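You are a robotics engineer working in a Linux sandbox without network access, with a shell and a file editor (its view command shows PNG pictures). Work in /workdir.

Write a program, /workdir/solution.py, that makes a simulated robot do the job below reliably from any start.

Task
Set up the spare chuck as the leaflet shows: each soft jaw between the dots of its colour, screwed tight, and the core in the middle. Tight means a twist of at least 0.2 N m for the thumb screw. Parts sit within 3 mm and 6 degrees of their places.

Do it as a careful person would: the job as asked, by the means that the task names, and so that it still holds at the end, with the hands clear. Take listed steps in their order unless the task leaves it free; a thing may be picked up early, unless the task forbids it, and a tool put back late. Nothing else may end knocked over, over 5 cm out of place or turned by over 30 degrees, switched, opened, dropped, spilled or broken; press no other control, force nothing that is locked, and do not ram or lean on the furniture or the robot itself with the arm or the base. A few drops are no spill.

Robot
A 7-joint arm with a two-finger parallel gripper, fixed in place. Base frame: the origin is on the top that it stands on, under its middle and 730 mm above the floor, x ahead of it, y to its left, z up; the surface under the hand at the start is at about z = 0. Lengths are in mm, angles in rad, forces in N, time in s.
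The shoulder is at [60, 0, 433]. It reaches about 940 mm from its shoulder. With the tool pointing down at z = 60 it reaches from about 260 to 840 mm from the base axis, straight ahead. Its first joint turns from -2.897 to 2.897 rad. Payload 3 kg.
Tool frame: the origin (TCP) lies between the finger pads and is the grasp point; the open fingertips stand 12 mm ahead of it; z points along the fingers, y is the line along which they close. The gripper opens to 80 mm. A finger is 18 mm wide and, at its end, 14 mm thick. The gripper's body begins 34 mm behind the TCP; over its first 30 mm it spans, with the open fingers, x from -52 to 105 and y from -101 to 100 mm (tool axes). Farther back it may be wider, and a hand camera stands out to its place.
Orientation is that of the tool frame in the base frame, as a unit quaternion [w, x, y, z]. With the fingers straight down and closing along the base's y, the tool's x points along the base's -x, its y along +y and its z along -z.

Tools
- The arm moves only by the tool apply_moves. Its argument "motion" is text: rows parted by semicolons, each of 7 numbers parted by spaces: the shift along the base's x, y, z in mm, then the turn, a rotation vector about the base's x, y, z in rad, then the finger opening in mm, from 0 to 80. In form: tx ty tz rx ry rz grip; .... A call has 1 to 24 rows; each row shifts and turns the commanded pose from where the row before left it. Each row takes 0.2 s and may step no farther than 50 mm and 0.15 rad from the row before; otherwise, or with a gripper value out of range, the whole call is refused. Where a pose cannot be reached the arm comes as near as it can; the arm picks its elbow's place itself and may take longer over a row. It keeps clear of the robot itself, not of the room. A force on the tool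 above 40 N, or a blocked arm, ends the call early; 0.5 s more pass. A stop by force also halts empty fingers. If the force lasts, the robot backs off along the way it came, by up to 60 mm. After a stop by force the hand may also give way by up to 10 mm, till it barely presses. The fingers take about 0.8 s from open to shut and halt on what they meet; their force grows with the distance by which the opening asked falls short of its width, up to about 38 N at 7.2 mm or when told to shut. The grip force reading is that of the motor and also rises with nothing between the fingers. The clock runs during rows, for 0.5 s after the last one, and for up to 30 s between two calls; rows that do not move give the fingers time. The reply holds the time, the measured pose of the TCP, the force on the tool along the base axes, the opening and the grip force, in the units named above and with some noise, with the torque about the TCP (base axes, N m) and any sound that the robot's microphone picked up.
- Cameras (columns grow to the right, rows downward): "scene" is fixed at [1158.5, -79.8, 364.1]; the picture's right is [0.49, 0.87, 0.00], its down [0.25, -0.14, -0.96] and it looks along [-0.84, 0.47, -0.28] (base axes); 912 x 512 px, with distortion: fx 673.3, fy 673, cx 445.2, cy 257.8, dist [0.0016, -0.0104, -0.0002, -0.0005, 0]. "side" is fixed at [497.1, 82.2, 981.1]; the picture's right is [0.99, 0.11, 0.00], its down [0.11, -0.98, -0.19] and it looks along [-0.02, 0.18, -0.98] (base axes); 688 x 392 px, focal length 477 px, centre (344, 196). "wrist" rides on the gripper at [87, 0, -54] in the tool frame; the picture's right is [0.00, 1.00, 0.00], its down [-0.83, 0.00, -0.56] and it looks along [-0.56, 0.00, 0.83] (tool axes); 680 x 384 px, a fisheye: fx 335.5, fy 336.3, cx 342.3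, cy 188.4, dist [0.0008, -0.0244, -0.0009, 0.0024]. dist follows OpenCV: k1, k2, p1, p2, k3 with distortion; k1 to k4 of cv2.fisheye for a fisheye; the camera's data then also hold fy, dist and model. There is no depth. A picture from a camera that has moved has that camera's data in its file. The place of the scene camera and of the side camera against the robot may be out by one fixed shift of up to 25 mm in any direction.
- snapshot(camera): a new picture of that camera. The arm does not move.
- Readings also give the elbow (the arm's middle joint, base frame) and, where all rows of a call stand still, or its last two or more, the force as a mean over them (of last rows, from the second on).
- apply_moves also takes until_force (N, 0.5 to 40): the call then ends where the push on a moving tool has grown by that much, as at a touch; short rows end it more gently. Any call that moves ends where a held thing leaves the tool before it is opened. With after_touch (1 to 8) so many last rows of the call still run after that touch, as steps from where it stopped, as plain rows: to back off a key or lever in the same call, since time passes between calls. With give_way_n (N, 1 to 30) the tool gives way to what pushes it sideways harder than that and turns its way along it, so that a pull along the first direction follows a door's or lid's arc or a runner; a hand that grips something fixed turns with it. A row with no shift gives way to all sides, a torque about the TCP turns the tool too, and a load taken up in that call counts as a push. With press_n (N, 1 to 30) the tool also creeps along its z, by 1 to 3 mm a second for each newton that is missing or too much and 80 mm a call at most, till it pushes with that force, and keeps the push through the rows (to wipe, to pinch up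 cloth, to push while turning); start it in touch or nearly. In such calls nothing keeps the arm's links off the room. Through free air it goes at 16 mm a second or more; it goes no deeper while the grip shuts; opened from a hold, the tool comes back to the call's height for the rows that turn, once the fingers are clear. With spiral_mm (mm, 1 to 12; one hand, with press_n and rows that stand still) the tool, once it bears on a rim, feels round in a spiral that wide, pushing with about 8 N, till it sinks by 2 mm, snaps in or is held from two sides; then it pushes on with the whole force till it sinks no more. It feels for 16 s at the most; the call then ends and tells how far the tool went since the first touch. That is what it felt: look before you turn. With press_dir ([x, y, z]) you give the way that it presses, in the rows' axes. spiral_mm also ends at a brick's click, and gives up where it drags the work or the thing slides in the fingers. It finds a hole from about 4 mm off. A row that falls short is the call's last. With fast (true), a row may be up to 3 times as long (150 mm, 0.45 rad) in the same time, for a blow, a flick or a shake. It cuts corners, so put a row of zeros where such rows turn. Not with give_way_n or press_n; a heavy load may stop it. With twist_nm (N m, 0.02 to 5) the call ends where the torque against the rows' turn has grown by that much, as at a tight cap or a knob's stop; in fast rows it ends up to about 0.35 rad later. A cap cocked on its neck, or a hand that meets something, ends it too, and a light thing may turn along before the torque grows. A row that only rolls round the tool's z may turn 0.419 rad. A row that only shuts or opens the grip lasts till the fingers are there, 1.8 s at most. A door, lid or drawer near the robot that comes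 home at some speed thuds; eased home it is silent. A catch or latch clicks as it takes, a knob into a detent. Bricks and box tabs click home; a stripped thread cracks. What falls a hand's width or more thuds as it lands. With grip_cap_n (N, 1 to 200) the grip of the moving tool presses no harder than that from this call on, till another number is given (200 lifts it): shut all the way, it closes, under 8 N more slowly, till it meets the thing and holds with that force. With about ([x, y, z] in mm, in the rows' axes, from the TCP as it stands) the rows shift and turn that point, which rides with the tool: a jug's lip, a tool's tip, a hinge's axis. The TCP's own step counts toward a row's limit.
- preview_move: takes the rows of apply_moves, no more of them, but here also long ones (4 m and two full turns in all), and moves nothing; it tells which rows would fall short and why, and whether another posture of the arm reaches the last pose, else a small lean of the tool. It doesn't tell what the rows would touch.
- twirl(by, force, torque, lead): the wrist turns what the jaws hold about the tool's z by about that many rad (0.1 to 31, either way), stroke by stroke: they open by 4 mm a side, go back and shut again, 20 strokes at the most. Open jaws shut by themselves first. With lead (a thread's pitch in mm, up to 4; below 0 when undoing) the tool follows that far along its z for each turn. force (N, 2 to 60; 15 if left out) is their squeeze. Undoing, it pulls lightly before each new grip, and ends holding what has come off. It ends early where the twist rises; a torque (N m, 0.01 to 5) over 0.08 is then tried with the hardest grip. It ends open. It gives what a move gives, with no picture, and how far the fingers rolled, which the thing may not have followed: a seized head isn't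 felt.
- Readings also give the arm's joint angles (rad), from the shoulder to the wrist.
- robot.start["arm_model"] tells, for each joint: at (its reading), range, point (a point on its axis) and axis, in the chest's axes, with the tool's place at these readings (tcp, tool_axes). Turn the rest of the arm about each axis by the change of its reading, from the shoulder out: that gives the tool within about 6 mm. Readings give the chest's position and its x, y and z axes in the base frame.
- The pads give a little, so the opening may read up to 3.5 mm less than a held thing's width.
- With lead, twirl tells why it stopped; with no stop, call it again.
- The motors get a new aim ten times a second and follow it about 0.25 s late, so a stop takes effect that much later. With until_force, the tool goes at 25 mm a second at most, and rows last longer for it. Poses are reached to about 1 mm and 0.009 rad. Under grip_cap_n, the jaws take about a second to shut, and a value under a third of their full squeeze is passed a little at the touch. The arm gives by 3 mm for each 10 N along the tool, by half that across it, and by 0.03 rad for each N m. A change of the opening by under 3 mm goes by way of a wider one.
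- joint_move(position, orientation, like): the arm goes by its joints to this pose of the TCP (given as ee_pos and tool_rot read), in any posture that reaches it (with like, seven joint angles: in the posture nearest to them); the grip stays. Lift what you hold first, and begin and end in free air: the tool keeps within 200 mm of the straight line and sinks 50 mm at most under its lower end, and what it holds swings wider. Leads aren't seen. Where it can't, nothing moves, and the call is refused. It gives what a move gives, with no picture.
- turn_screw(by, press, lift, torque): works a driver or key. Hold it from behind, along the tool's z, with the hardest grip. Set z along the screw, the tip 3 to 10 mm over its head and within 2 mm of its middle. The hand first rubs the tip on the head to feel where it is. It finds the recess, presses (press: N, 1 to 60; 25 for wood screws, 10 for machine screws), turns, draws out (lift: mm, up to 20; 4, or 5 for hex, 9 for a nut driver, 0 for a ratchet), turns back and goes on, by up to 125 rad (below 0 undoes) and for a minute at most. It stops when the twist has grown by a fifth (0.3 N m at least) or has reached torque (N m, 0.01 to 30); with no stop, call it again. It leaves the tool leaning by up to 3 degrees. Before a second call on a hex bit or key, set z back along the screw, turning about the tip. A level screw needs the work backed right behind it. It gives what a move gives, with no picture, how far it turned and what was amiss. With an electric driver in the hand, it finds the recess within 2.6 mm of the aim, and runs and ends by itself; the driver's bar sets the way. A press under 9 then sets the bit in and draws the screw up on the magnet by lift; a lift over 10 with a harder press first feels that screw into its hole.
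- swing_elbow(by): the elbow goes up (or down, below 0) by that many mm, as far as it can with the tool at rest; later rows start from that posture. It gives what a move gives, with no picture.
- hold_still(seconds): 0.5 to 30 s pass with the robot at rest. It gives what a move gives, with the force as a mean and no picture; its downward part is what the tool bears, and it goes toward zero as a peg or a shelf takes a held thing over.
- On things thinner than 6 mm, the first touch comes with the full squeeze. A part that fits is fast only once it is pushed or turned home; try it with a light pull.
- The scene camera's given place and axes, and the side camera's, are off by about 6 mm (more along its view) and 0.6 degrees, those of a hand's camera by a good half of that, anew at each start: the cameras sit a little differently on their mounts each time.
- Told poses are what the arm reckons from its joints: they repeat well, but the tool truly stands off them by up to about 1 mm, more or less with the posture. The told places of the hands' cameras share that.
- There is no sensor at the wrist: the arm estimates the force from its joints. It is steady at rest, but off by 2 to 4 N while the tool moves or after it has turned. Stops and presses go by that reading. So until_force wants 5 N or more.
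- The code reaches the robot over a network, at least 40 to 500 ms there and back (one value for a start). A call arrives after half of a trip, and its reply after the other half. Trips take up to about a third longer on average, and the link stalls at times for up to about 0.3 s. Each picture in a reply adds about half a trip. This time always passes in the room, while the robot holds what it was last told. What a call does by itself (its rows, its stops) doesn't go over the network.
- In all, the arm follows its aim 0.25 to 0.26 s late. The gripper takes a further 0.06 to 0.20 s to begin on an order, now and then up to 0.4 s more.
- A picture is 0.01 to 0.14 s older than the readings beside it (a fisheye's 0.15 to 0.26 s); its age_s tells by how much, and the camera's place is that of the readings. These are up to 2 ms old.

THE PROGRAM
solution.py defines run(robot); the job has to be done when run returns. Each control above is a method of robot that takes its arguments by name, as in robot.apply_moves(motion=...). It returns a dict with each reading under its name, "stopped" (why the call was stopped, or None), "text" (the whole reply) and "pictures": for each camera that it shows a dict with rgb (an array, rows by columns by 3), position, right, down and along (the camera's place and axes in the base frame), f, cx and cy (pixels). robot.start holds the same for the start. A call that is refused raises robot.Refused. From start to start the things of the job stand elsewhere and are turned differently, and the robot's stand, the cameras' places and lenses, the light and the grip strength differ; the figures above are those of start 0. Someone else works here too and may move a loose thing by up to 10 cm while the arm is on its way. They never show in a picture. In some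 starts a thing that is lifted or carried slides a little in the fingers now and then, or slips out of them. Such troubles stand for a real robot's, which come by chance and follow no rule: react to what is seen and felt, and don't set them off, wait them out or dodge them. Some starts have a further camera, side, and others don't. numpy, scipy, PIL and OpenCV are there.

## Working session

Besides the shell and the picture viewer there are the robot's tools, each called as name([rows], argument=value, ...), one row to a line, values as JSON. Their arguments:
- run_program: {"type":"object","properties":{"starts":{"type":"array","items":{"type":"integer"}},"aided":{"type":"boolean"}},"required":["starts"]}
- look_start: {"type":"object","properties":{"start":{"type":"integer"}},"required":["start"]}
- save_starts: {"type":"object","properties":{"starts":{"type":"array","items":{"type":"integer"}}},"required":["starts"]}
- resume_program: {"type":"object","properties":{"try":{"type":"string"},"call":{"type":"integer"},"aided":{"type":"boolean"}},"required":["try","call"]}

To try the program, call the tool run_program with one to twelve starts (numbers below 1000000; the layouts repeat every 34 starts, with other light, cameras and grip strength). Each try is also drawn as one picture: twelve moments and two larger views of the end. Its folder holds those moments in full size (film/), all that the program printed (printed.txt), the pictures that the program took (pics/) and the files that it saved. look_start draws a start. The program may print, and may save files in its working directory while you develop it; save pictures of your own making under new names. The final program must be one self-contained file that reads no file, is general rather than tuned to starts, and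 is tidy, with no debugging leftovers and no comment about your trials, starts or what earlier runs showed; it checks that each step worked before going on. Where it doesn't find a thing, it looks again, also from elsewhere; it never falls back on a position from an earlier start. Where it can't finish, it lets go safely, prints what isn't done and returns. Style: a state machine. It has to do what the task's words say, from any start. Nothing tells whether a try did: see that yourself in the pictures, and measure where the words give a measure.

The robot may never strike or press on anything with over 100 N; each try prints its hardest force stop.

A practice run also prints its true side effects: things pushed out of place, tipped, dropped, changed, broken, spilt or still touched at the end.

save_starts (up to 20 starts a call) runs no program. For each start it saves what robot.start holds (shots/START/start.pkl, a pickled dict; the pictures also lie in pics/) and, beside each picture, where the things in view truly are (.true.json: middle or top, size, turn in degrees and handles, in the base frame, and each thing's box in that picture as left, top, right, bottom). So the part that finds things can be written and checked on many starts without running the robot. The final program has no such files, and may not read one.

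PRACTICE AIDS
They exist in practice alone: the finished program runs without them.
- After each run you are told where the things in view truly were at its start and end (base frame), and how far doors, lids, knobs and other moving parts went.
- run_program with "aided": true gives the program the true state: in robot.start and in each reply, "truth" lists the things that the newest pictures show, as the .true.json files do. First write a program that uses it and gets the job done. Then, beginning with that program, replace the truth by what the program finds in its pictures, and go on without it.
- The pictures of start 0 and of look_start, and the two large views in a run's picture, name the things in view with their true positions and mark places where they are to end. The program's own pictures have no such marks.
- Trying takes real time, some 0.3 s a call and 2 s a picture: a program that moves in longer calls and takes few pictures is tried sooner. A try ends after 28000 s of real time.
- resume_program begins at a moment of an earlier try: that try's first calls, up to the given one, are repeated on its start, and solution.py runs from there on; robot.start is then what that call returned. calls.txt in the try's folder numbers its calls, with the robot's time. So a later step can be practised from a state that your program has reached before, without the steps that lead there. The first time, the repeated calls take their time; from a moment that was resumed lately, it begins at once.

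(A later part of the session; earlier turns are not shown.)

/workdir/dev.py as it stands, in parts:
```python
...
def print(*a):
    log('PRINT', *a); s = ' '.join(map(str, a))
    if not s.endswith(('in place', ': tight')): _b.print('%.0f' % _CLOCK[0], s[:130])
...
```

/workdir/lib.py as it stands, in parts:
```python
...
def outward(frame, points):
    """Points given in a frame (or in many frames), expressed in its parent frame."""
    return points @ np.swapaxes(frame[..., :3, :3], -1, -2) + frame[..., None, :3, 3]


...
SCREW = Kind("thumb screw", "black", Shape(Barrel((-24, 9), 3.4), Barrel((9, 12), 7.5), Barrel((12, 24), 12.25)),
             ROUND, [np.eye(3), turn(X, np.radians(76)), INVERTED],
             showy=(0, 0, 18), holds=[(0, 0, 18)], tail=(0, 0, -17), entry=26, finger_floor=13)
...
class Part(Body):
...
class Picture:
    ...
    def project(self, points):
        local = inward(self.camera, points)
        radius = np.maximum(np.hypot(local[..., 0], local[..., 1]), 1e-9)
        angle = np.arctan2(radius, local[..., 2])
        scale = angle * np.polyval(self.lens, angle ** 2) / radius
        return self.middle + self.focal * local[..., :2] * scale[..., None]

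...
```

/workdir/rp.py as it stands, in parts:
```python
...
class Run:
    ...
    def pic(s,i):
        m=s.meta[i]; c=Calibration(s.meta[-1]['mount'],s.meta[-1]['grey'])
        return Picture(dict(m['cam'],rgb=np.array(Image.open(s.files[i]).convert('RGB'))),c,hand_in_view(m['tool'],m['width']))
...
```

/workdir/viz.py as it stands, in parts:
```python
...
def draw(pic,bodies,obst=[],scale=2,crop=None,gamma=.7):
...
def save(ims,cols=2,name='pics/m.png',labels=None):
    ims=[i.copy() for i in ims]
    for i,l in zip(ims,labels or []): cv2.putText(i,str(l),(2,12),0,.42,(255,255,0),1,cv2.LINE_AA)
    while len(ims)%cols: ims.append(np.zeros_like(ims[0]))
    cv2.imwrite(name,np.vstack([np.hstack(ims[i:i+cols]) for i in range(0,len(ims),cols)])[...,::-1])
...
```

```bash
cd /workdir && cat src/h_transfers.py dev.py rp.py viz.py ed.py
```

```text
# ---------------------------------------------------------------------------------------------
# Planning how a part is taken and where it is put
# ---------------------------------------------------------------------------------------------

PITCHES = np.radians([0, 10, -10, 20, -20, 28, -28, 35, -35, 40, 45, 50, 55, 60])
TWISTS = (0, 0.35, -0.35, 0.62, -0.62)      # closing fingers turn a tenon block by this much
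STAND_OFF = 70.0        # the hand comes and leaves along its fingers over this distance
HOVER = 38.0            # a part waits this far above the rim of its seat
RELEASE = 9.0           # the fingers open by this much to let go
LEAST_ROOM = 1.8
LEAST_CONTACT = 20      # mm² between a pad and a part


@dataclass
class Style:
    """A way to take a part, in its own frame."""
    closing: np.ndarray
    hold: np.ndarray
    pitch: float
    higher: float           # the pads take it that much higher than they could
    price: float
    rise: float = None      # for a part bound for its seat: how far above it the part is let go
    tip: float = 0.0        # for a part that is set down: how far it is tipped over


@dataclass
class Grasp:
    tool: np.ndarray        # where the tool takes the part
    held: np.ndarray        # the part in the tool's frame
    width: float
    opening: float
    price: float


@dataclass
class Goal:
    pose: np.ndarray        # of the part, as it is let go
    drop: float             # how far it comes straight down to get there
    seat: Seat = None       # none if the part is only set down
    rise: float = 0.0       # how far it has yet to sink into its seat
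    price: float = 0.0


@dataclass
class Transfer:
    part: Part
    grasp: Grasp
    lift: float             # straight up, before the hand draws back
    approach: np.ndarray    # the posture in front of the part
    price: float
    goal: Goal = None
    hover: np.ndarray = None    # the posture above the goal


def tilt_price(tilt):
    return 0.6 * np.abs(tilt) + 1.2 * tilt ** 2


def drawn_back(tool, distance):
    return shifted(tool, -distance * tool[:3, 2])


def grasps_of(part, style, ground_under):
    """The grasps of one style all round a part, in groups that hold it alike."""
    kind, closing = part.kind, style.closing
    floor, hold = part.skin()[:, 2].min(), style.hold - closing * (closing @ style.hold)
    span = np.arange(0, 30, 0.25)
    width = 2 * span[kind.shape.distance(hold + span[:, None] * closing) <= 0].max()
    pad = grid(np.arange(-7.5, 8), [width / 2 - 0.15], np.arange(-6, 10))
    for twist in TWISTS if kind is TENON else [0]:
        opening, grasps = width * (1 + 0.7 * abs(twist)) + 11, []
        for symmetry in kind.symmetries:
            frame = pose(part.position, turn(Z, twist) @ part.pose[:3, :3] @ symmetry)
            across, axis = frame[:3, :3] @ closing, frame[:3, 2]
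            down = unit(across * across[2] - Z)
            rotation = np.c_[np.cross(across, down), across, down] @ turn(Y, style.pitch)
            tool = pose(outward(frame, hold[None])[0], rotation)
            if abs(across[2]) > 0.2 or kind is TENON and axis[2] < -0.5:
                continue
            if style.rise is not None:
                if rotation[:, 2] @ axis > -0.4:
                    continue
                lowest = inward(frame, outward(tool, PAD_CORNERS))[:, 2].min()
                tool = shifted(tool, axis * max(kind.finger_floor - style.rise - lowest, 0))
            tool = shifted(tool, style.higher * Z)
            for points, room in ((fingers(round(opening)).surface(9), 2.5), (HAND_BODY.surface(24), 4)):
                points = outward(tool, points)
                tool = shifted(tool, Z * max((np.maximum(ground_under(points), floor) + room - points[:, 2]).max(), 0))
            contact = np.sum(kind.shape.distance(inward(frame, outward(tool, pad))) < 0)
            contact *= 2.5 if kind.is_round and closing[2] == 0 else 1
            if contact > LEAST_CONTACT:
                price = 2 * ramp(contact, 85, LEAST_CONTACT) + 3 * abs(twist)
                grasps.append(Grasp(tool, np.linalg.inv(tool) @ frame, width, opening, price))
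        if grasps:
            yield grasps


class TransferPlanner(Planner):
    def cheapest(self, paths, prices, opening, part, load=None):
        """The price and index of the best path of the tool, and the posture at its second pose; or None.

        A path begins where the part is taken or let go. A load rides along its last two poses.
        """
        paths, body = np.array(paths), HAND_BODY.surface(24)
        angles, usable = self.kinematics.solve(paths[:, 0])
        slack = self.kinematics.slack(angles)
        indices = np.flatnonzero(usable & (slack > 0.1))
        ends, angles = paths[indices, 0], angles[indices]
        rooms = self.clearance(ends, angles, body), self.scene.clearance(outward(ends, fingers(round(opening)).surface(9)))
        prices = (np.array(prices)[indices] + 4 * np.maximum(0.45 - slack[indices], 0) + tilt_price(tilt_of(ends))
                  + 0.1 * self.effort(self.arm.angles, angles) + ramp(rooms[0], 12, 0) + ramp(rooms[1], 5, 0))
        for best in np.argsort(prices):
            if min(rooms[0][best], rooms[1][best]) > LEAST_ROOM:
                path = paths[indices[best]]
                postures, reached = self.kinematics.solve(path, np.tile(angles[best], (len(path), 1)))
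                if (reached.all() and self.kinematics.slack(postures).min() > 0.1
                        and self.room_along(path, postures, opening, part, load) > LEAST_ROOM):
                    return prices[best], indices[best], postures[1]
        return None

    def room_along(self, path, postures, opening, part, load=None):
        room = self.clearance(path, postures, hand_points(opening, fine=True)).min()
        return room if load is None else min(room, self.scene.clearance(outward(path[-2:], load), part).min())

    def lift_for(self, part):
        """Far enough to draw a part out of a hole that it stands in."""
        foot = part.position * (1, 1, 0) + Z * (part.skin()[:, 2].min() + 6)
        return 42.0 if self.scene.clearance(foot[None], part) < 1 else 4.0

    def pick_path(self, tool, lift):
        lifted = shifted(tool, lift * Z)
        return ([tool] + [drawn_back(tool, distance) for distance in (STAND_OFF, 40, 20, 10)]
                + [lifted, drawn_back(lifted, 20), drawn_back(lifted, 50)])

    def aimed(self, transfer, goals):
        """A transfer with the best of some goals, or None."""
        tools = [goal.pose @ np.linalg.inv(transfer.grasp.held) for goal in goals]
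        paths = [[tool] + [shifted(tool, share * goal.drop * Z) for share in (1, 0.5, 0.2)]
                 + [drawn_back(tool, distance) for distance in (15, 40, STAND_OFF)] for tool, goal in zip(tools, goals)]
        put = self.cheapest(paths, [goal.price for goal in goals], transfer.grasp.width + RELEASE, transfer.part)
        return put and replace(transfer, goal=goals[put[1]], hover=put[2], price=transfer.price + put[0])

    def best_of(self, part, styles, goals_for):
        """The cheapest transfer of a part in one of some styles, or None."""
        best, lift = None, self.lift_for(part)
        for style in sorted(styles, key=lambda style: style.price + tilt_price(style.pitch)):
            if best and style.price + tilt_price(style.pitch) > best.price - 1:
                break
            for grasps in grasps_of(part, style, self.scene.ground_under):
                pick = self.cheapest([self.pick_path(grasp.tool, lift) for grasp in grasps],
                                     [grasp.price for grasp in grasps], grasps[0].opening, part,
                                     outward(grasps[0].held, part.shape.surface(6)))
                if pick:
                    grasp = grasps[pick[1]]
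                    transfer = self.aimed(Transfer(part, grasp, lift, pick[2], style.price + pick[0]),
                                          goals_for(style, grasp))
                    best = min(filter(None, (best, transfer)), key=lambda transfer: transfer.price, default=None)
                    break
        return best

    def to_seat(self, part, seats):
        """A transfer of a part into one of some seats, or None."""
        kind = part.kind

        def goals_for(style, grasp):
            return [Goal(shifted(self.scene.fitted(seat).pose @ pose(rotation=symmetry), style.rise * Z),
                         HOVER + kind.entry - style.rise, seat, style.rise)
                    for seat in seats for symmetry in kind.symmetries if symmetry[2, 2] > 0]

        styles = [Style(closing, np.array(hold), pitch, higher, 0.4 * rank + index // 2 + 1.5 * share + higher / 8,
                        rise=share * kind.entry)
                  for (rank, hold), (index, closing), (share, higher), pitch
                  in product(enumerate(kind.holds), enumerate(kind.closings),
                             ((0, 0), (0.25, 0), (0.5, 0), (0.25, 4), (0.5, 7)), PITCHES)]
        return self.best_of(part, styles, goals_for)

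    def free_spots(self, part):
        """Places on the board with much room round them, in easy reach."""
        spots = outward(self.scene.board.pose, grid(np.arange(-350, 351, 25), np.arange(-80, 131, 25), [BOARD_TOP]))
        others = [body for body in self.scene.obstacles(part) if body is not self.scene.board]
        room = np.min([solid.distance(inward(self.scene.board.pose, spots)) for solid in BOARD.solids[1:]]
                      + [body.distance(spots + 20 * Z) for body in others], axis=0)
        reach = np.linalg.norm((spots - self.kinematics.shoulder)[:, :2], axis=1)
        merit = np.minimum(room, 110) - 0.3 * np.maximum(np.abs(reach - 480) - 60, 0)
        chosen = []
        for spot in spots[np.argsort(-merit)]:
            if len(chosen) < 3 and all(np.linalg.norm(spot - other) > 90 for other in chosen):
                chosen.append(spot)
        return chosen

    def set_down_goals(self, kind, rotation, spots):
        """Goals that stand a part on free spots, its top towards the robot if it lies."""
        goals = []
        for (rank, spot), yaw in product(enumerate(spots), ROUND):
            turned = yaw @ rotation
            height = 0.5 - (kind.shape.surface(3) @ turned[2]).min()
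            away = turned[:2, 2] @ unit((spot - self.kinematics.shoulder)[:2])
            goals.append(Goal(pose(spot + height * Z, turned), 60.0, price=0.5 * rank + 1 + away))
        return goals

    def to_board(self, part):
        """A transfer to a free spot, or None. A part that stands on its head is laid over there."""
        kind, spots = part.kind, self.free_spots(part)

        def goals_for(style, grasp):
            return self.set_down_goals(kind, grasp.tool[:3, :3] @ turn(Y, -style.tip) @ grasp.held[:3, :3], spots)

        inverted = kind is not TENON and part.pose[2, 2] < -0.5
        holds, tips = ([kind.tail], np.radians([88, 76, 66])) if inverted else (kind.holds, [0])
        styles = [Style(closing, np.array(hold), pitch, higher, 0.4 * rank + 0.3 * index + order + higher / 8, tip=tip)
                  for (rank, hold), (index, closing), (order, tip), higher, pitch
                  in product(enumerate(holds), enumerate(kind.closings + (Z,)), enumerate(tips), (0, 4, 7), PITCHES)]
        return self.best_of(part, styles, goals_for)

    def put_back(self, transfer):
        """The transfer of a part in the hand to a free spot, lying as it was taken; or None."""
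        rotation = (transfer.grasp.tool @ transfer.grasp.held)[:3, :3]
        return self.aimed(transfer, self.set_down_goals(transfer.part.kind, rotation, self.free_spots(transfer.part)))


# ---- development logging (never part of the final file)
import pickle, time as _time, builtins as _b
np.set_printoptions(precision=2, suppress=True, linewidth=220)
_LOG = open('log.txt', 'w'); _META = []; _CLOCK = [0.0]
def log(*a): _b.print('%.0f' % _CLOCK[0], *a, file=_LOG, flush=True)
def print(*a):
    log('PRINT', *a); s = ' '.join(map(str, a))
    if not s.endswith(('in place', ': tight')): _b.print('%.0f' % _CLOCK[0], s[:130])
_call = Arm.call
def _logged(self, control, **k):
    o = _call(self, control, **k); _CLOCK[0] = o['time']
    if control != 'hold_still':
        log('   ', control, {a: b for a, b in k.items() if a not in ('motion', 'position', 'orientation', 'like')} or '', self.position, 'F', self.force, 'Tz', self.torque[2], 'w', self.width, o.get('heard') or '', (self.stopped or '')[:110])
    return o
Arm.call = _logged
def _snap(self):
    self.arm.call('hold_still', seconds=0.5)
    o = self.arm.robot.snapshot(camera='wrist'); d = o['pictures']['wrist']
    _META.append(dict(tag=self._state, tool=self.arm.tool, width=self.arm.width, truth=o.get('truth'), cam={k: v for k, v in d.items() if k != 'rgb'},
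        mount=self.calibration.mount, grey=self.calibration.grey, chuck=self.scene.chuck and self.scene.chuck.pose, board=self.scene.board and self.scene.board.pose,
        filled=[s.filled for s in self.scene.seats], loose=[(p.kind.name, p.pose) for p in self.scene.loose], time=_CLOCK[0],
        held=self.held and (self.held.kind.name, self.held.pose), part=self.transfer and (self.transfer.part.kind.name, self.transfer.part.pose),
        seat=self.transfer and self.transfer.goal.seat and self.transfer.goal.seat.name))
    pickle.dump(_META, open('meta.pkl', 'wb')); log('    snap', len(_META) - 1)
    for t in o.get('truth') or []:
        if 'size' in t and self.held is not None and np.linalg.norm(np.array(t['centre']) - self.arm.position) < 45:
            log('    TRUE in hand', t['name'], inward(self.arm.tool, np.array(t['centre'])), 'tilt', t['tilt'])
    return Picture(d, self.calibration, hand_in_view(self.arm.tool, self.arm.width))
Job.snap = _snap
def _wrap(name, after=None):
    f = getattr(Job, name)
    def g(self, *a, **k):
        if after is None: self._state = name; log('STATE', name)
        before = (self.held and self.held.pose, self.scene.chuck); t0 = _time.process_time()
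        r = f(self, *a, **k)
        if after: after(self, r, before, *a)
        elif name == 'choose' and r is State.APPROACH:
            t = self.transfer; log('  plan', t.part.kind.name, t.part.position, 'up %.2f' % t.part.pose[2, 2], 'pitch %.0f' % np.degrees(np.arcsin(t.grasp.tool[2, 0])), 'place %.0f' % np.degrees(tilt_of(t.goal.pose @ np.linalg.inv(t.grasp.held))), t.goal.seat and t.goal.seat.name, 'rise', t.goal.rise, 'open %.0f' % t.grasp.opening, '$%.1f' % t.price, 'cpu %.1f' % (_time.process_time() - t0))
        return r
    setattr(Job, name, g)
for _s in State:
    if _s is not State.DONE: _wrap(_s.name.lower())
_wrap('see_in_hand', lambda j, r, b, *a: log('  in hand', b[0][:3, 3], '->', j.held.position, 'turn', np.degrees(turn_between(b[0], j.held.pose))))
_wrap('see_chuck', lambda j, r, b, *a: log('  chuck', j.scene.chuck.position, 'moved', j.scene.chuck.position - b[1].position, np.degrees(turn_between(b[1].pose, j.scene.chuck.pose))[2].round(2), 'met %.2f' % share_met(j.scene.chuck, j.views(a[0], j.scene.chuck))))
_wrap('see_seated', lambda j, r, b, *a: log('  seated', a[0].name, a[2:], r and ('q%.2f s%.0f' % (r.quality, r.support), inward(j.scene.fitted(a[0]).pose, r.part.position))))
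_wrap('note', lambda j, r, b, *a: a[0] and log('  note', '; '.join('%s %s up%.1f q%.2f' % (s.part.kind.name[:5], s.part.position.round(), s.part.pose[2, 2], s.quality) for s in a[0])))
"""replay helpers for dev runs"""
from viz import *
import os,json
NAMES={k.name:k for k in KINDS}
TRUTH={'depth stop':STOP,'tenon block':TENON,'thumb screw':SCREW,'round mould core':CORE,**{k.name:k for k in JAWS.values()}}
class Run:
    def __init__(s,run):
        s.run=run if '/' in run else sorted(glob.glob(f'runs/{run}'))[-1]
        s.meta=pickle.load(open(f'{s.run}/meta.pkl','rb'))
        f=sorted(glob.glob(f'{s.run}/pics/*_wrist.png'),key=lambda f:int(f.split('/')[-1].split('_')[0])); s.files=f[len(f)-len(s.meta):]
    def pic(s,i):
        m=s.meta[i]; c=Calibration(s.meta[-1]['mount'],s.meta[-1]['grey'])
        return Picture(dict(m['cam'],rgb=np.array(Image.open(s.files[i]).convert('RGB'))),c,hand_in_view(m['tool'],m['width']))
    def scene(s,i):
        m=s.meta[i]; sc=Scene(); sc.chuck=Body(CHUCK,m['chuck']); sc.board=Body(BOARD,m['board'])
        for q,f in zip(sc.seats,m['filled']): q.filled=f
        sc.loose=[Part(NAMES[n].shape,p,NAMES[n]) for n,p in m['loose']]; return sc
    def job(s,i):
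        st=pickle.load(open('shots/0/start.pkl','rb')); st['stopped']=None
        class R: start=st
        j=Job(R()); m=s.meta[i]; j.scene=s.scene(i); j.planner=TransferPlanner(j.arm,j.scene); j.arm.tool=m['tool']; j.arm.width=m['width']
        j.arm.angles=j.arm.kinematics.solve(m['tool'][None])[0][0]
        if m['held']: k=NAMES[m['held'][0]]; j.held=Part(k.shape,m['held'][1],k)
        return j
from lib import *
import pickle
np.set_printoptions(precision=2,suppress=True,linewidth=200)
def draw(pic,bodies,obst=[],scale=2,crop=None,gamma=.7):
    im=(255*np.clip(pic.rgb/max(np.percentile(pic.rgb,99),60),0,1)**gamma).astype(np.uint8)
    im=cv2.resize(im,None,fx=scale,fy=scale,interpolation=cv2.INTER_CUBIC)
    for b in bodies:
        px=View(pic,[o for o in obst if o is not b]).outline(b).pixels
        for p in px: cv2.circle(im,tuple(int(v) for v in np.round(((p+.5)*scale-.5)*8)),8,(0,255,0),-1,cv2.LINE_AA,3)
    if crop is not None:
        c,h=crop; c=np.round((c+.5)*scale).astype(int); h=int(h*scale)
        im=cv2.copyMakeBorder(im,h,h,h,h,cv2.BORDER_CONSTANT); c=np.clip(c,0,[im.shape[1]-2*h,im.shape[0]-2*h]); im=im[c[1]:c[1]+2*h,c[0]:c[0]+2*h]
    return np.ascontiguousarray(im)
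def save(ims,cols=2,name='pics/m.png',labels=None):
    ims=[i.copy() for i in ims]
    for i,l in zip(ims,labels or []): cv2.putText(i,str(l),(2,12),0,.42,(255,255,0),1,cv2.LINE_AA)
    while len(ims)%cols: ims.append(np.zeros_like(ims[0]))
    cv2.imwrite(name,np.vstack([np.hstack(ims[i:i+cols]) for i in range(0,len(ims),cols)])[...,::-1])
import glob
from PIL import Image
def dataset(run,mount):
    meta=pickle.load(open(f'{run}/meta.pkl','rb')); files=[f for f in sorted(glob.glob(f'{run}/pics/*_wrist.png'),key=lambda f:int(f.split('/')[-1].split('_')[0]))][1:]
    assert len(files)==len(meta),(len(files),len(meta))
    class L:
        def __len__(s): return len(meta)
        def __getitem__(s,i):
            m=meta[i]; p=Picture(dict(m['cam'],rgb=np.array(Image.open(files[i]).convert('RGB'))),mount,hand_in_view(m['tool'],m['width'])); p.meta=m; return p
    return meta,L()
def yaw(f): return np.degrees(np.arctan2(f[1,0],f[0,0]))
def sub(f,*pairs):
    s=open(f).read()
    for a,b in pairs:
        assert a in s,(f,a); s=s.replace(a,b)
    open(f,'w').write(s)
def between(f,start,end,new):
    s=open(f).read(); i=s.index(start); j=s.index(end,i) if end else len(s)
    open(f,'w').write(s[:i]+new+s[j:])
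```

```bash
cd /workdir && grep -n "STATE\|PRINT\|plan\|in hand" runs/014_start10/log.txt | sed -n '1,400p' | awk -F: '$1>0' | cut -c1-170 | sed -n '45,140p'
```

```text
180:196   in hand [-3.15 -0.    3.39] -> [-3.55  0.14  3.79] turn [ 0.   -0.67 -0.  ]
188:203 STATE check_seat
193:209 PRINT red soft jaw: in place
194:209 STATE choose
195:209   plan blue soft jaw [307.61 361.83  20.  ] up 1.00 pitch 0 place 0 blue soft jaw rise 0 open 37 $0.8 cpu 0.1
196:209 STATE approach
200:216 STATE pick
207:224 STATE insert
211:229     TRUE in hand blue soft jaw [-1.14 -0.15  2.8 ] tilt 0
212:229   in hand [-1.67  0.    2.7 ] -> [-2.23  0.4   3.13] turn [-0.    0.51 -0.  ]
220:237 STATE check_seat
225:243 PRINT blue soft jaw: in place
226:243 STATE choose
227:243   plan yellow soft jaw [135.09 356.69  20.  ] up 1.00 pitch 0 place 0 yellow soft jaw rise 0 open 37 $0.8 cpu 0.1
228:243 STATE approach
232:248 STATE pick
238:254 STATE insert
242:259     TRUE in hand yellow soft jaw [-1.76  0.27  3.1 ] tilt 0
243:259   in hand [-1.47  0.    3.  ] -> [-2.52  0.06  3.6 ] turn [ 0.   -0.45  0.  ]
253:269 STATE check_seat
258:275 PRINT yellow soft jaw: in place
259:275 STATE choose
260:275   plan thumb screw [638.52 266.85  32.  ] up 1.00 pitch 10 place 10 thumb screw at yellow rise 0 open 36 $1.1 cpu 0.9
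261:275 STATE approach
265:280 STATE pick
273:289 STATE insert
277:294     TRUE in hand thumb screw [-3.44  0.11 24.88] tilt 0
278:294   in hand [-4.09  0.   26.19] -> [-4.19 -0.14 25.33] turn [ 0.   -1.65 -0.  ]
284:315 PRINT insert: the thumb screw at yellow does not go in
287:318     TRUE in hand thumb screw [-0.14  0.09 23.16] tilt 12
288:318   in hand [-4.19 -0.14 25.33] -> [-4.01 -0.06 24.92] turn [-0.    2.89  0.  ]
298:341 STATE check_seat
313:348 PRINT check_seat: the thumb screw at yellow is not seen in its place
314:348 STATE recover
316:349 STATE take_stock
336:359 STATE search
354:393 STATE choose
355:393   plan thumb screw [709.6  248.99  32.  ] up 1.00 pitch 0 place 0 thumb screw at yellow rise 0 open 36 $0.3 cpu 0.2
356:393 STATE approach
360:400 PRINT approach: the thumb screw is not seen where it was
361:400 STATE search
373:421 STATE choose
374:421   plan thumb screw [770.49 249.49  32.  ] up 1.00 pitch 0 place 0 thumb screw at yellow rise 0 open 36 $0.4 cpu 1.3
375:421 STATE approach
381:430 STATE pick
389:439 STATE insert
392:444     TRUE in hand thumb screw [ 0.83 -0.25 23.61] tilt 0
393:444   in hand [-0.82  0.   25.3 ] -> [-0.72  0.03 24.81] turn [ 0.    0.15 -0.  ]
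402:453 STATE check_seat
410:455 PRINT thumb screw at yellow: in place
411:455 STATE choose
412:455 STATE tighten
462:648 PRINT thumb screw at yellow: tight
463:648 STATE choose
464:648   plan thumb screw [704.42 249.33  32.  ] up 1.00 pitch 0 place 0 thumb screw at blue rise 0 open 36 $0.3 cpu 1.4
465:648 STATE approach
469:655 STATE pick
477:664 STATE insert
480:666     TRUE in hand thumb screw [ 0.23 -0.01 24.  ] tilt 1
481:666   in hand [-0.45  0.   25.  ] -> [-0.65  0.13 24.81] turn [0.   0.17 0.  ]
491:676 STATE check_seat
499:680 PRINT thumb screw at blue: in place
500:680 STATE choose
501:680 STATE tighten
550:913 PRINT thumb screw at blue: tight
551:913 STATE choose
552:913 PRINT choose: no way to take the thumb screw as it was seen
553:913 STATE search
562:926 STATE choose
563:926   plan thumb screw [387.44 199.39  16.94] up 0.24 pitch 50 place 26 thumb screw at red rise 6.5 open 36 $2.7 cpu 1.9
564:926 STATE approach
570:938 STATE pick
576:944 STATE insert
582:953     TRUE in hand thumb screw [ 4.07  0.51 21.92] tilt 1
583:953   in hand [ 4.2   0.   22.84] -> [ 3.72  0.18 22.44] turn [ 0.  -0.1 -0. ]
591:960 STATE check_seat
599:964 PRINT thumb screw at red: in place
600:964 STATE choose
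601:964 STATE tighten
648:1175 PRINT thumb screw at red: tight
649:1175 STATE choose
650:1175   plan core [740.11 369.82  34.5 ] up 1.00 pitch 10 place 10 core rise 0 open 54 $0.9 cpu 0.3
651:1175 STATE approach
655:1184 STATE pick
661:1191 STATE insert
664:1198     TRUE in hand round mould core [-1.4   0.09  3.61] tilt 0
665:1198   in hand [-0.94  0.    3.79] -> [-0.38  0.4   1.98] turn [-0.   -3.79  0.  ]
676:1216 STATE check_seat
681:1222 PRINT core: in place
682:1222 STATE choose
683:1222 STATE final_check
707:1233 STATE park
711:1238 PRINT The chuck is set up.
```

```bash
cd /workdir && sed -n '260,312p;412,462p' runs/014_start10/log.txt | cut -c1-200; ls -la --time-style=full-iso runs/014_start10/ | head -20; ls -la --time-style=full-iso runs/014_start10/pics | sed -n '4,6p;$p'
```

```text
275   plan thumb screw [638.52 266.85  32.  ] up 1.00 pitch 10 place 10 thumb screw at yellow rise 0 open 36 $1.1 cpu 0.9
275 STATE approach
277     apply_moves  [428.9 267.6 164.7] F [-2.3  0.4  0.8] Tz 0.03 w 34.9  
279     joint_move  [629.3 275.6 127.3] F [ 0.3  0.2 -0.3] Tz 0.08 w 34.9  
280     snap 35
280 STATE pick
282     apply_moves  [635.  271.2  89.6] F [-0.6  0.9 -0.1] Tz 0.03 w 34.9  
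283     apply_moves  [632.6 270.2  89.9] F [0.5 0.  1.2] Tz -0.06 w 34.9  
283     apply_moves  [633.9 271.3  90.1] F [-0.1 -1.6  0.8] Tz 0.02 w 34.9  
285     apply_moves {'until_force': 8} [636.8 266.7  58.5] F [0.1 1.8 0.5] Tz -0.05 w 34.9  
286     apply_moves  [636.8 266.9  58.6] F [1.  0.7 0.5] Tz -0.03 w 24.1  
287     apply_moves  [637.6 266.4  61.9] F [-1.1  1.4 -2.5] Tz 0.02 w 24.1  
289     apply_moves  [631.7 273.  111.7] F [ 0.1  0.3 -1.9] Tz 0.03 w 24.1  
289 STATE insert
290     joint_move  [631.  275.1 159.8] F [-0.9  2.4 -1.2] Tz -0.09 w 24.1  
293     joint_move  [417.6 260.6 174.2] F [-1.6  2.  -0.2] Tz -0.01 w 24.1  
294     snap 36
294     TRUE in hand thumb screw [-3.44  0.11 24.88] tilt 0
294   in hand [-4.09  0.   26.19] -> [-4.19 -0.14 25.33] turn [ 0.   -1.65 -0.  ]
294   chuck [470.49 290.09   0.  ] moved [-0.05 -0.13  0.  ] 0.11 met 0.78
296     apply_moves {'until_force': 10} [418.5 259.8 144.9] F [ 0.4  0.  -1.7] Tz -0.04 w 24.1  
297     apply_moves  [418.2 260.1 140.2] F [ 1.  -0.6 -1.8] Tz 0.02 w 24.1  
298     apply_moves {'until_force': 6} [418.3 260.2 135. ] F [-0.9  0.4  2.4] Tz 0.0 w 24.1  stopped in row 3: the force on the tool changed by as much as was asked; the commanded pose now lies on the
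315     apply_moves {'press_n': 8, 'press_dir': [0, 0, -1], 'spiral_mm': 3.5} [418.5 260.7 132.7] F [0.7 1.  9.4] Tz 0.1 w 24.5  
315 PRINT insert: the thumb screw at yellow does not go in
316     apply_moves  [417.2 259.2 170.7] F [-1.2 -0.2  1.3] Tz -0.02 w 24.5  
318     snap 37
318     TRUE in hand thumb screw [-0.14  0.09 23.16] tilt 12
318   in hand [-4.19 -0.14 25.33] -> [-4.01 -0.06 24.92] turn [-0.    2.89  0.  ]
318   chuck [470.08 290.24   0.  ] moved [-0.41  0.15  0.  ] 0.17 met 0.81
320     apply_moves {'until_force': 10} [417.4 259.4 144.7] F [ 0.3 -0.4 -0.4] Tz 0.04 w 24.5  
320     apply_moves  [417.9 259.2 139.2] F [-1.5  0.5 -0.6] Tz 0.12 w 24.5  
321     apply_moves  [416.8 259.3 139.1] F [-2.1  2.9 -1.7] Tz 0.14 w 24.5  
322     apply_moves {'until_force': 6} [416.6 259.5 133. ] F [ 1.7 -3.   1.7] Tz -0.12 w 24.5  stopped in row 3: the force on the tool changed by as much as was asked; the commanded pose now lies on t
337     apply_moves {'press_n': 8, 'press_dir': [0, 0, -1], 'spiral_mm': 3.5} [417.1 256.7 102.5] F [ 0.2 -1.6  1.3] Tz -0.07 w 24.5  stopped in row 5: it sank and bears again, or is held from two sid
338     apply_moves  [417.1 256.7 102.5] F [ 0.7 -1.8  1.1] Tz -0.08 w 33.5  
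340     apply_moves  [419.9 259.5 122.6] F [ 0.6 -2.5  0.1] Tz -0.18 w 33.5  
341     apply_moves  [426.8 265.7 166.1] F [ 1.2 -2.1  1.3] Tz -0.15 w 33.5  
341 STATE check_seat
343     joint_move  [420.  261.2 187.3] F [ 0.3 -1.7 -0.1] Tz 0.1 w 33.5  
344     snap 38
344   chuck [470.46 290.06   0.  ] moved [ 0.37 -0.18  0.  ] -0.17 met 0.76
344   seated thumb screw at yellow (np.float64(0.0),) None
344   seated thumb screw at yellow (np.float64(2.3333333333333335),) None
344   seated thumb screw at yellow (np.float64(4.666666666666667),) None
344   seated thumb screw at yellow (np.float64(7.0),) None
347     joint_move  [417.  261.8 186.8] F [ 3.3 -2.8 -0.7] Tz -0.03 w 33.5  
348     snap 39
348   chuck [470.3  290.17   0.  ] moved [-0.15  0.11  0.  ] -0.18 met 0.79
348   seated thumb screw at yellow (np.float64(0.0),) None
348   seated thumb screw at yellow (np.float64(2.3333333333333335),) None
348   seated thumb screw at yellow (np.float64(4.666666666666667),) None
348   seated thumb screw at yellow (np.float64(7.0),) None
455 STATE tighten
456     apply_moves  [419.2 260.8 187. ] F [-0.5  2.4  0.4] Tz 0.04 w 37.4  
457     joint_move  [417.8 259.2 174.9] F [-2.2  1.9  2.1] Tz 0.07 w 37.4  
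458     snap 60
458   chuck [470.48 289.87   0.  ] moved [0.01 0.12 0.  ] 0.08 met 0.74
458   seated thumb screw at yellow (np.float64(0.0),) ('q0.74 s52', array([0.02, 0.29, 0.05]))
458   seated thumb screw at yellow (np.float64(2.3333333333333335),) ('q0.75 s52', array([1.01, 0.47, 1.81]))
458   seated thumb screw at yellow (np.float64(4.666666666666667),) ('q0.52 s20', array([0.38, 0.7 , 4.57]))
458   seated thumb screw at yellow (np.float64(7.0),) None
460     apply_moves  [417.7 259.3 129.8] F [-1.4  0.9  1.7] Tz 0.11 w 37.4  
460     apply_moves  [418.  258.8 131.4] F [-1.   1.1  0.3] Tz 0.06 w 37.4  
461     apply_moves  [417.1 260.1 130.4] F [-0.2  1.9  2. ] Tz -0.03 w 37.4  
463     apply_moves {'until_force': 8} [418.4 258.7 110.5] F [ 0.6 -0.4  0.7] Tz 0.0 w 37.4  
527     twirl {'by': 18, 'force': 15, 'torque': 0.3, 'lead': 1.25} [417.8 258.8 106.7] F [-5.3  1.8  1.7] Tz 0.0 w 38.5  
528     apply_moves  [417.8 258.8 106.7] F [-6.2  1.8  1.6] Tz 0.01 w 38.5  
529     apply_moves  [417.3 258.9 126.9] F [-3.2  0.8 -0.3] Tz -0.05 w 38.5  
533     apply_moves  [416.9 258.9 174.9] F [-0.4 -1.1 -1.5] Tz 0.03 w 38.5  
534     snap 61
534   chuck [470.36 289.9    0.  ] moved [-0.12  0.02  0.  ] -0.04 met 0.69
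534   seated thumb screw at yellow (np.float64(0.0),) ('q0.68 s43', array([ 0.82,  0.82, -0.3 ]))
534   seated thumb screw at yellow (np.float64(2.3333333333333335),) ('q0.52 s19', array([0.97, 0.75, 2.09]))
534   seated thumb screw at yellow (np.float64(4.666666666666667),) None
534   seated thumb screw at yellow (np.float64(7.0),) None
536     apply_moves  [418.  258.9 131. ] F [-0.2  0.6 -0.4] Tz 0.08 w 38.5  
536     apply_moves  [418.  259.  130.7] F [-0.3 -0.1 -1.4] Tz 0.07 w 38.5  
538     apply_moves {'until_force': 8} [417.1 260.1 110.1] F [-0.9 -0.8  1.3] Tz 0.0 w 38.5  
602     twirl {'by': 18, 'force': 15, 'torque': 0.3, 'lead': 1.25} [417.5 259.6 107.2] F [-4.6  0.6  0.8] Tz 0.16 w 38.3  
603     apply_moves  [417.5 259.6 107.2] F [-4.8  0.5  1.2] Tz 0.15 w 38.3  
604     apply_moves  [417.4 259.4 127.3] F [-3.7  2.6  1.4] Tz 0.01 w 38.3  
609     apply_moves  [417.7 259.7 175.4] F [ 0.4 -0.1 -0.1] Tz 0.03 w 38.3  
610     snap 62
610   chuck [470.46 289.87   0.  ] moved [ 0.1  -0.03  0.  ] 0.06 met 0.75
610   seated thumb screw at yellow (np.float64(0.0),) ('q0.45 s10', array([ 0.69,  0.86, -0.18]))
610   seated thumb screw at yellow (np.float64(2.3333333333333335),) None
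610   seated thumb screw at yellow (np.float64(4.666666666666667),) None
610   seated thumb screw at yellow (np.float64(7.0),) None
611     apply_moves  [417.2 258.7 130.9] F [-0.2  0.7  1.4] Tz -0.03 w 38.3  
612     apply_moves  [418.7 259.3 130.9] F [-1.5 -0.7  1. ] Tz -0.05 w 38.3  
613     apply_moves  [417.5 259.5 129.7] F [-0.2  0.   1.1] Tz -0.04 w 38.3  
614     apply_moves {'until_force': 8} [417.2 258.8 110.6] F [-1.4  0.5  0.2] Tz 0.1 w 38.3  
643     twirl {'by': 18, 'force': 15, 'torque': 0.3, 'lead': 1.25} [417.3 258.8 110.3] F [-3.   0.9  1. ] Tz 0.08 w 38.0  the twist at the wrist rose to the torque asked for
643     apply_moves  [417.3 258.8 110.3] F [-2.7  1.   0.6] Tz 0.06 w 38.0  
644     apply_moves  [417.2 258.8 130.6] F [-2.9  0.8  0.8] Tz -0.09 w 38.0  
647     apply_moves  [417.1 259.3 174.6] F [-0.3 -0.5 -1.9] Tz 0.04 w 38.0  
648     snap 63
648   chuck [470.51 289.88   0.  ] moved [0.04 0.01 0.  ] -0.09 met 0.69
648   seated thumb screw at yellow (np.float64(0.0),) ('q0.47 s13', array([ 1.09,  0.79, -0.3 ]))
648   seated thumb screw at yellow (np.float64(2.3333333333333335),) None
648   seated thumb screw at yellow (np.float64(4.666666666666667),) None
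648   seated thumb screw at yellow (np.float64(7.0),) None
648 PRINT thumb screw at yellow: tight
total 1700
drwxr-xr-x  4 agent agent    4096 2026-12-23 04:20:47.037057840 +0000 .
drwxr-xr-x 29 agent agent    4096 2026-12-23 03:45:09.116967666 +0000 ..
-rw-r--r--  1 agent agent   11660 1970-01-01 00:00:00.000000000 +0000 calls.txt
drwxr-xr-x  2 agent agent    4096 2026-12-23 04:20:46.989057838 +0000 film
-rw-r--r--  1 agent agent 1298267 1970-01-01 00:00:00.000000000 +0000 film.png
-rw-r--r--  1 agent agent   47989 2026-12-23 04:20:04.989056067 +0000 log.txt
-rw-r--r--  1 agent agent  256608 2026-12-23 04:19:59.465055834 +0000 meta.pkl
drwxr-xr-x  2 agent agent   12288 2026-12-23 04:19:59.449970533 +0000 pics
-rw-r--r--  1 agent agent     259 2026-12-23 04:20:04.989056067 +0000 printed.txt
-rw-r--r--  1 agent agent   86872 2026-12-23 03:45:09.122639206 +0000 solution.py
-rw-r--r-- 1 agent agent    274 1970-01-01 00:00:00.000000000 +0000 000_scene.json
-rw-r--r-- 1 agent agent 723944 1970-01-01 00:00:00.000000000 +0000 000_scene.png
-rw-r--r-- 1 agent agent    192 1970-01-01 00:00:00.000000000 +0000 000_side.json
-rw-r--r-- 1 agent agent 293754 1970-01-01 00:00:00.000000000 +0000 562_wrist.png
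```

```bash
cd /workdir && for d in runs/*; do s=$(stat -c %y $d/solution.py 2>/dev/null | cut -c12-19); e=$(stat -c %y $d | cut -c12-19); n=$(wc -l < $d/calls.txt); p=$(ls $d/pics | grep -c png); t=$(tail -1 $d/calls.txt | cut -c1-60); echo "$d $s $e calls $n pics $p | $t"; done | awk 'NR%1==0' | tail -32; head -30 runs/014_start10/calls.txt; ls -la --time-style=full-iso runs/014_start10/pics | awk '{print $7,$9}' | grep png | sed -n '1,400p' | awk 'NR%8==0' | head -30
```

```text
runs/003_start0 00:21:02 00:21:32 calls 19 pics 9 | 19 22.0 s preview_move
runs/004_start0 00:26:23 00:28:03 calls 100 pics 27 | 100 120.6 s apply_moves
runs/005_start0 00:35:32 00:40:28 calls 89 pics 10 | 89 335.3 s snapshot
runs/006_start0 00:44:28 00:45:20 calls 74 pics 10 | 74 76.1 s snapshot
runs/007_start0 00:50:51 00:51:38 calls 18 pics 4 | 18 62.7 s snapshot
runs/007_start3 00:50:49 00:51:33 calls 18 pics 4 | 18 62.4 s snapshot
runs/007_start5 00:50:50 00:51:38 calls 18 pics 4 | 18 65.1 s snapshot
runs/007_start9 00:50:50 00:51:39 calls 18 pics 4 | 18 69.2 s snapshot
runs/008_start0 01:11:03 01:12:41 calls 82 pics 0 | 82 99.6 s apply_moves
runs/009_start0 01:13:03 01:15:26 calls 163 pics 12 | 163 209.4 s snapshot
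runs/010_start0 01:25:50 01:26:48 calls 57 pics 28 | 57 60.7 s snapshot
runs/010_start15 01:25:52 01:26:50 calls 55 pics 28 | 55 62.8 s snapshot
runs/011_start1 01:28:29 01:29:56 calls 53 pics 29 | 53 77.7 s snapshot
runs/011_start11 01:29:02 01:30:24 calls 53 pics 29 | 53 71.9 s snapshot
runs/011_start13 01:29:38 01:30:53 calls 61 pics 29 | 61 88.1 s snapshot
runs/011_start19 01:28:29 01:29:50 calls 55 pics 29 | 55 65.9 s snapshot
runs/011_start2 01:28:30 01:29:47 calls 53 pics 29 | 53 61.4 s snapshot
runs/011_start20 01:29:40 01:30:45 calls 59 pics 29 | 59 60.6 s snapshot
runs/011_start22 01:29:37 01:30:44 calls 59 pics 29 | 59 63.5 s snapshot
runs/011_start26 01:28:55 01:30:25 calls 59 pics 29 | 59 78.8 s snapshot
runs/011_start29 01:28:28 01:29:54 calls 57 pics 29 | 57 74.2 s snapshot
runs/011_start33 01:29:04 01:30:22 calls 55 pics 29 | 55 60.2 s snapshot
runs/011_start4 01:29:41 01:30:46 calls 55 pics 29 | 55 61.1 s snapshot
runs/011_start9 01:29:03 01:30:27 calls 55 pics 29 | 55 72.9 s snapshot
runs/012_start10 02:06:57 02:16:55 calls 388 pics 107 | 388 489.4 s apply_moves
runs/013_start10 03:35:24 03:40:17 calls 140 pics 45 | 140 200.4 s apply_moves
runs/014_start10 03:45:09 04:20:47 calls 512 pics 90 | 512 1237.5 s apply_moves
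1 1.9 s joint_move
2 2.9 s hold_still
3 3.0 s snapshot
4 5.2 s joint_move
5 6.2 s hold_still
6 6.3 s snapshot
7 8.7 s joint_move
8 9.7 s hold_still
9 9.8 s snapshot
10 11.8 s joint_move
11 12.8 s hold_still
12 12.9 s snapshot
13 15.2 s joint_move
14 16.2 s hold_still
15 16.3 s snapshot
16 18.9 s joint_move
17 19.9 s hold_still
18 20.0 s snapshot
19 22.2 s joint_move
20 23.3 s hold_still
21 23.3 s snapshot
22 25.4 s joint_move
23 26.4 s hold_still
24 26.5 s snapshot
25 29.0 s joint_move
26 30.0 s hold_still
27 30.1 s snapshot
28 31.6 s joint_move
29 32.7 s hold_still
30 32.7 s snapshot
00:00:00.000000000 017_wrist.png
00:00:00.000000000 046_wrist.png
00:00:00.000000000 113_wrist.png
00:00:00.000000000 187_wrist.png
00:00:00.000000000 255_wrist.png
00:00:00.000000000 295_wrist.png
00:00:00.000000000 322_wrist.png
00:00:00.000000000 365_wrist.png
00:00:00.000000000 438_wrist.png
00:00:00.000000000 495_wrist.png
00:00:00.000000000 555_wrist.pngls: cannot access 'runs/008_start0/pics': No such file or directory
```

```bash
cd /workdir && export OMP_NUM_THREADS=1 OPENBLAS_NUM_THREADS=1 && cat > t10.py <<'E'
from rp import *
r=Run('014_start10')
ims=[];labels=[]
for i,m in enumerate(r.meta):
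    if m['held'] and m['held'][0]=='thumb screw':
        p=r.pic(i); k=SCREW
        part=Part(k.shape,m['tool']@m['held'][1],k)
        t=[t for t in m['truth'] if 'size' in t and np.linalg.norm(np.array(t['centre'])-m['tool'][:3,3])<45]
        print(i,t)
        c=p.project(part.position)
        ims+= [draw(p,[],scale=2,crop=(c,95)),draw(p,[part],scale=2,crop=(c,95))]; labels+=[i,'']
save(ims,4,labels=labels)
E
timeout 200 python3 t10.py
```

```text
36 [{'name': 'thumb screw', 'centre': [417.0, 260.0, 149.0], 'size': [25.0, 25.0, 48.0], 'yaw': 28.0, 'tilt': 0, 'foot_top_z': [125.0, 173.0]}]
37 [{'name': 'thumb screw', 'centre': [414.0, 256.0, 148.0], 'size': [25.0, 25.0, 48.0], 'yaw': 34.0, 'tilt': 12, 'foot_top_z': [121.0, 174.0]}]
58 [{'name': 'thumb screw', 'centre': [418.0, 259.0, 149.0], 'size': [25.0, 25.0, 48.0], 'yaw': -107.0, 'tilt': 0, 'foot_top_z': [125.0, 173.0]}]
65 [{'name': 'thumb screw', 'centre': [523.0, 259.0, 149.0], 'size': [25.0, 25.0, 48.0], 'yaw': 45.0, 'tilt': 1, 'foot_top_z': [125.0, 173.0]}]
75 [{'name': 'thumb screw', 'centre': [471.0, 351.0, 149.0], 'size': [25.0, 25.0, 48.0], 'yaw': -64.0, 'tilt': 1, 'foot_top_z': [124.0, 173.0]}]
```

View /workdir/pics/m.png

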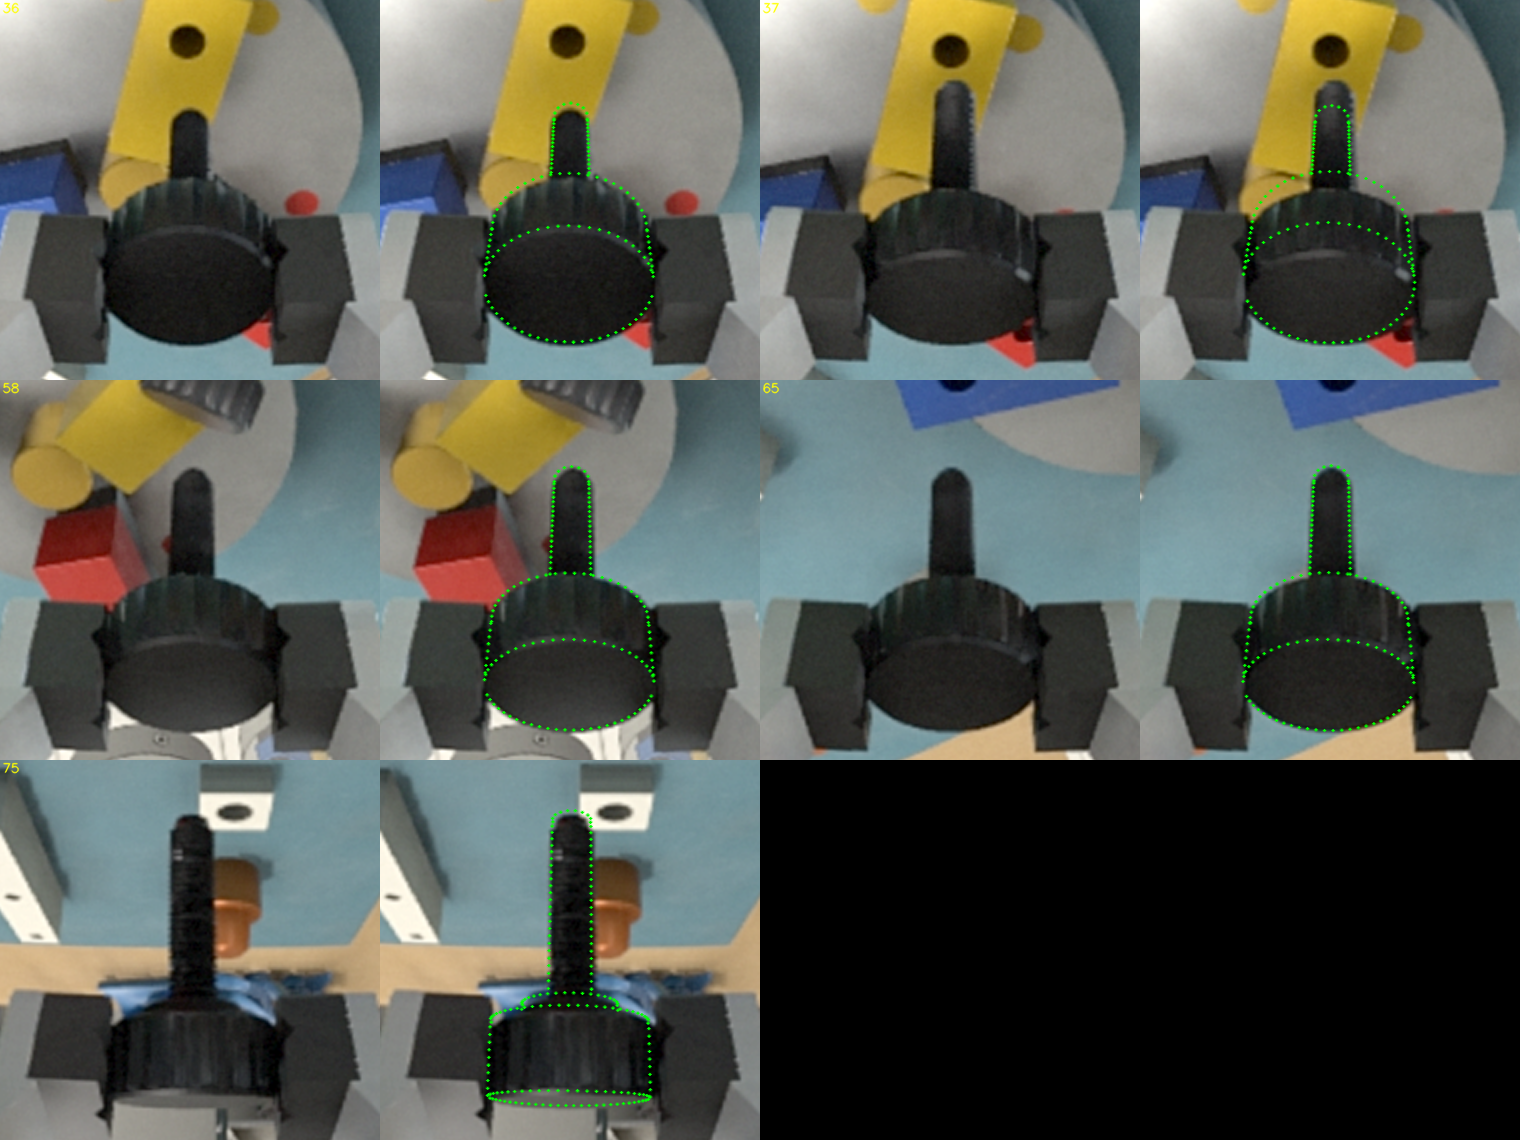

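```bash
cd /workdir && export OMP_NUM_THREADS=1 OPENBLAS_NUM_THREADS=1 && cat > t10.py <<'E'
from rp import *
r=Run('014_start10')
ims=[];labels=[]
for i in (36,37,58,65,75):
    m=r.meta[i]; p=r.pic(i); k=SCREW
    part=Part(k.shape,m['tool']@m['held'][1],k)
    c=p.project(outward(part.pose,np.array([[0,0,-21.]]))[0])
    ims+= [draw(p,[],scale=7,crop=(c,20),gamma=.5)]; labels+=[i]
save(ims,5,labels=labels)
E
timeout 200 python3 t10.py; cut -c1-210 runs/009_start0/printed.txt | tail -50
```

```text
(no output)
```

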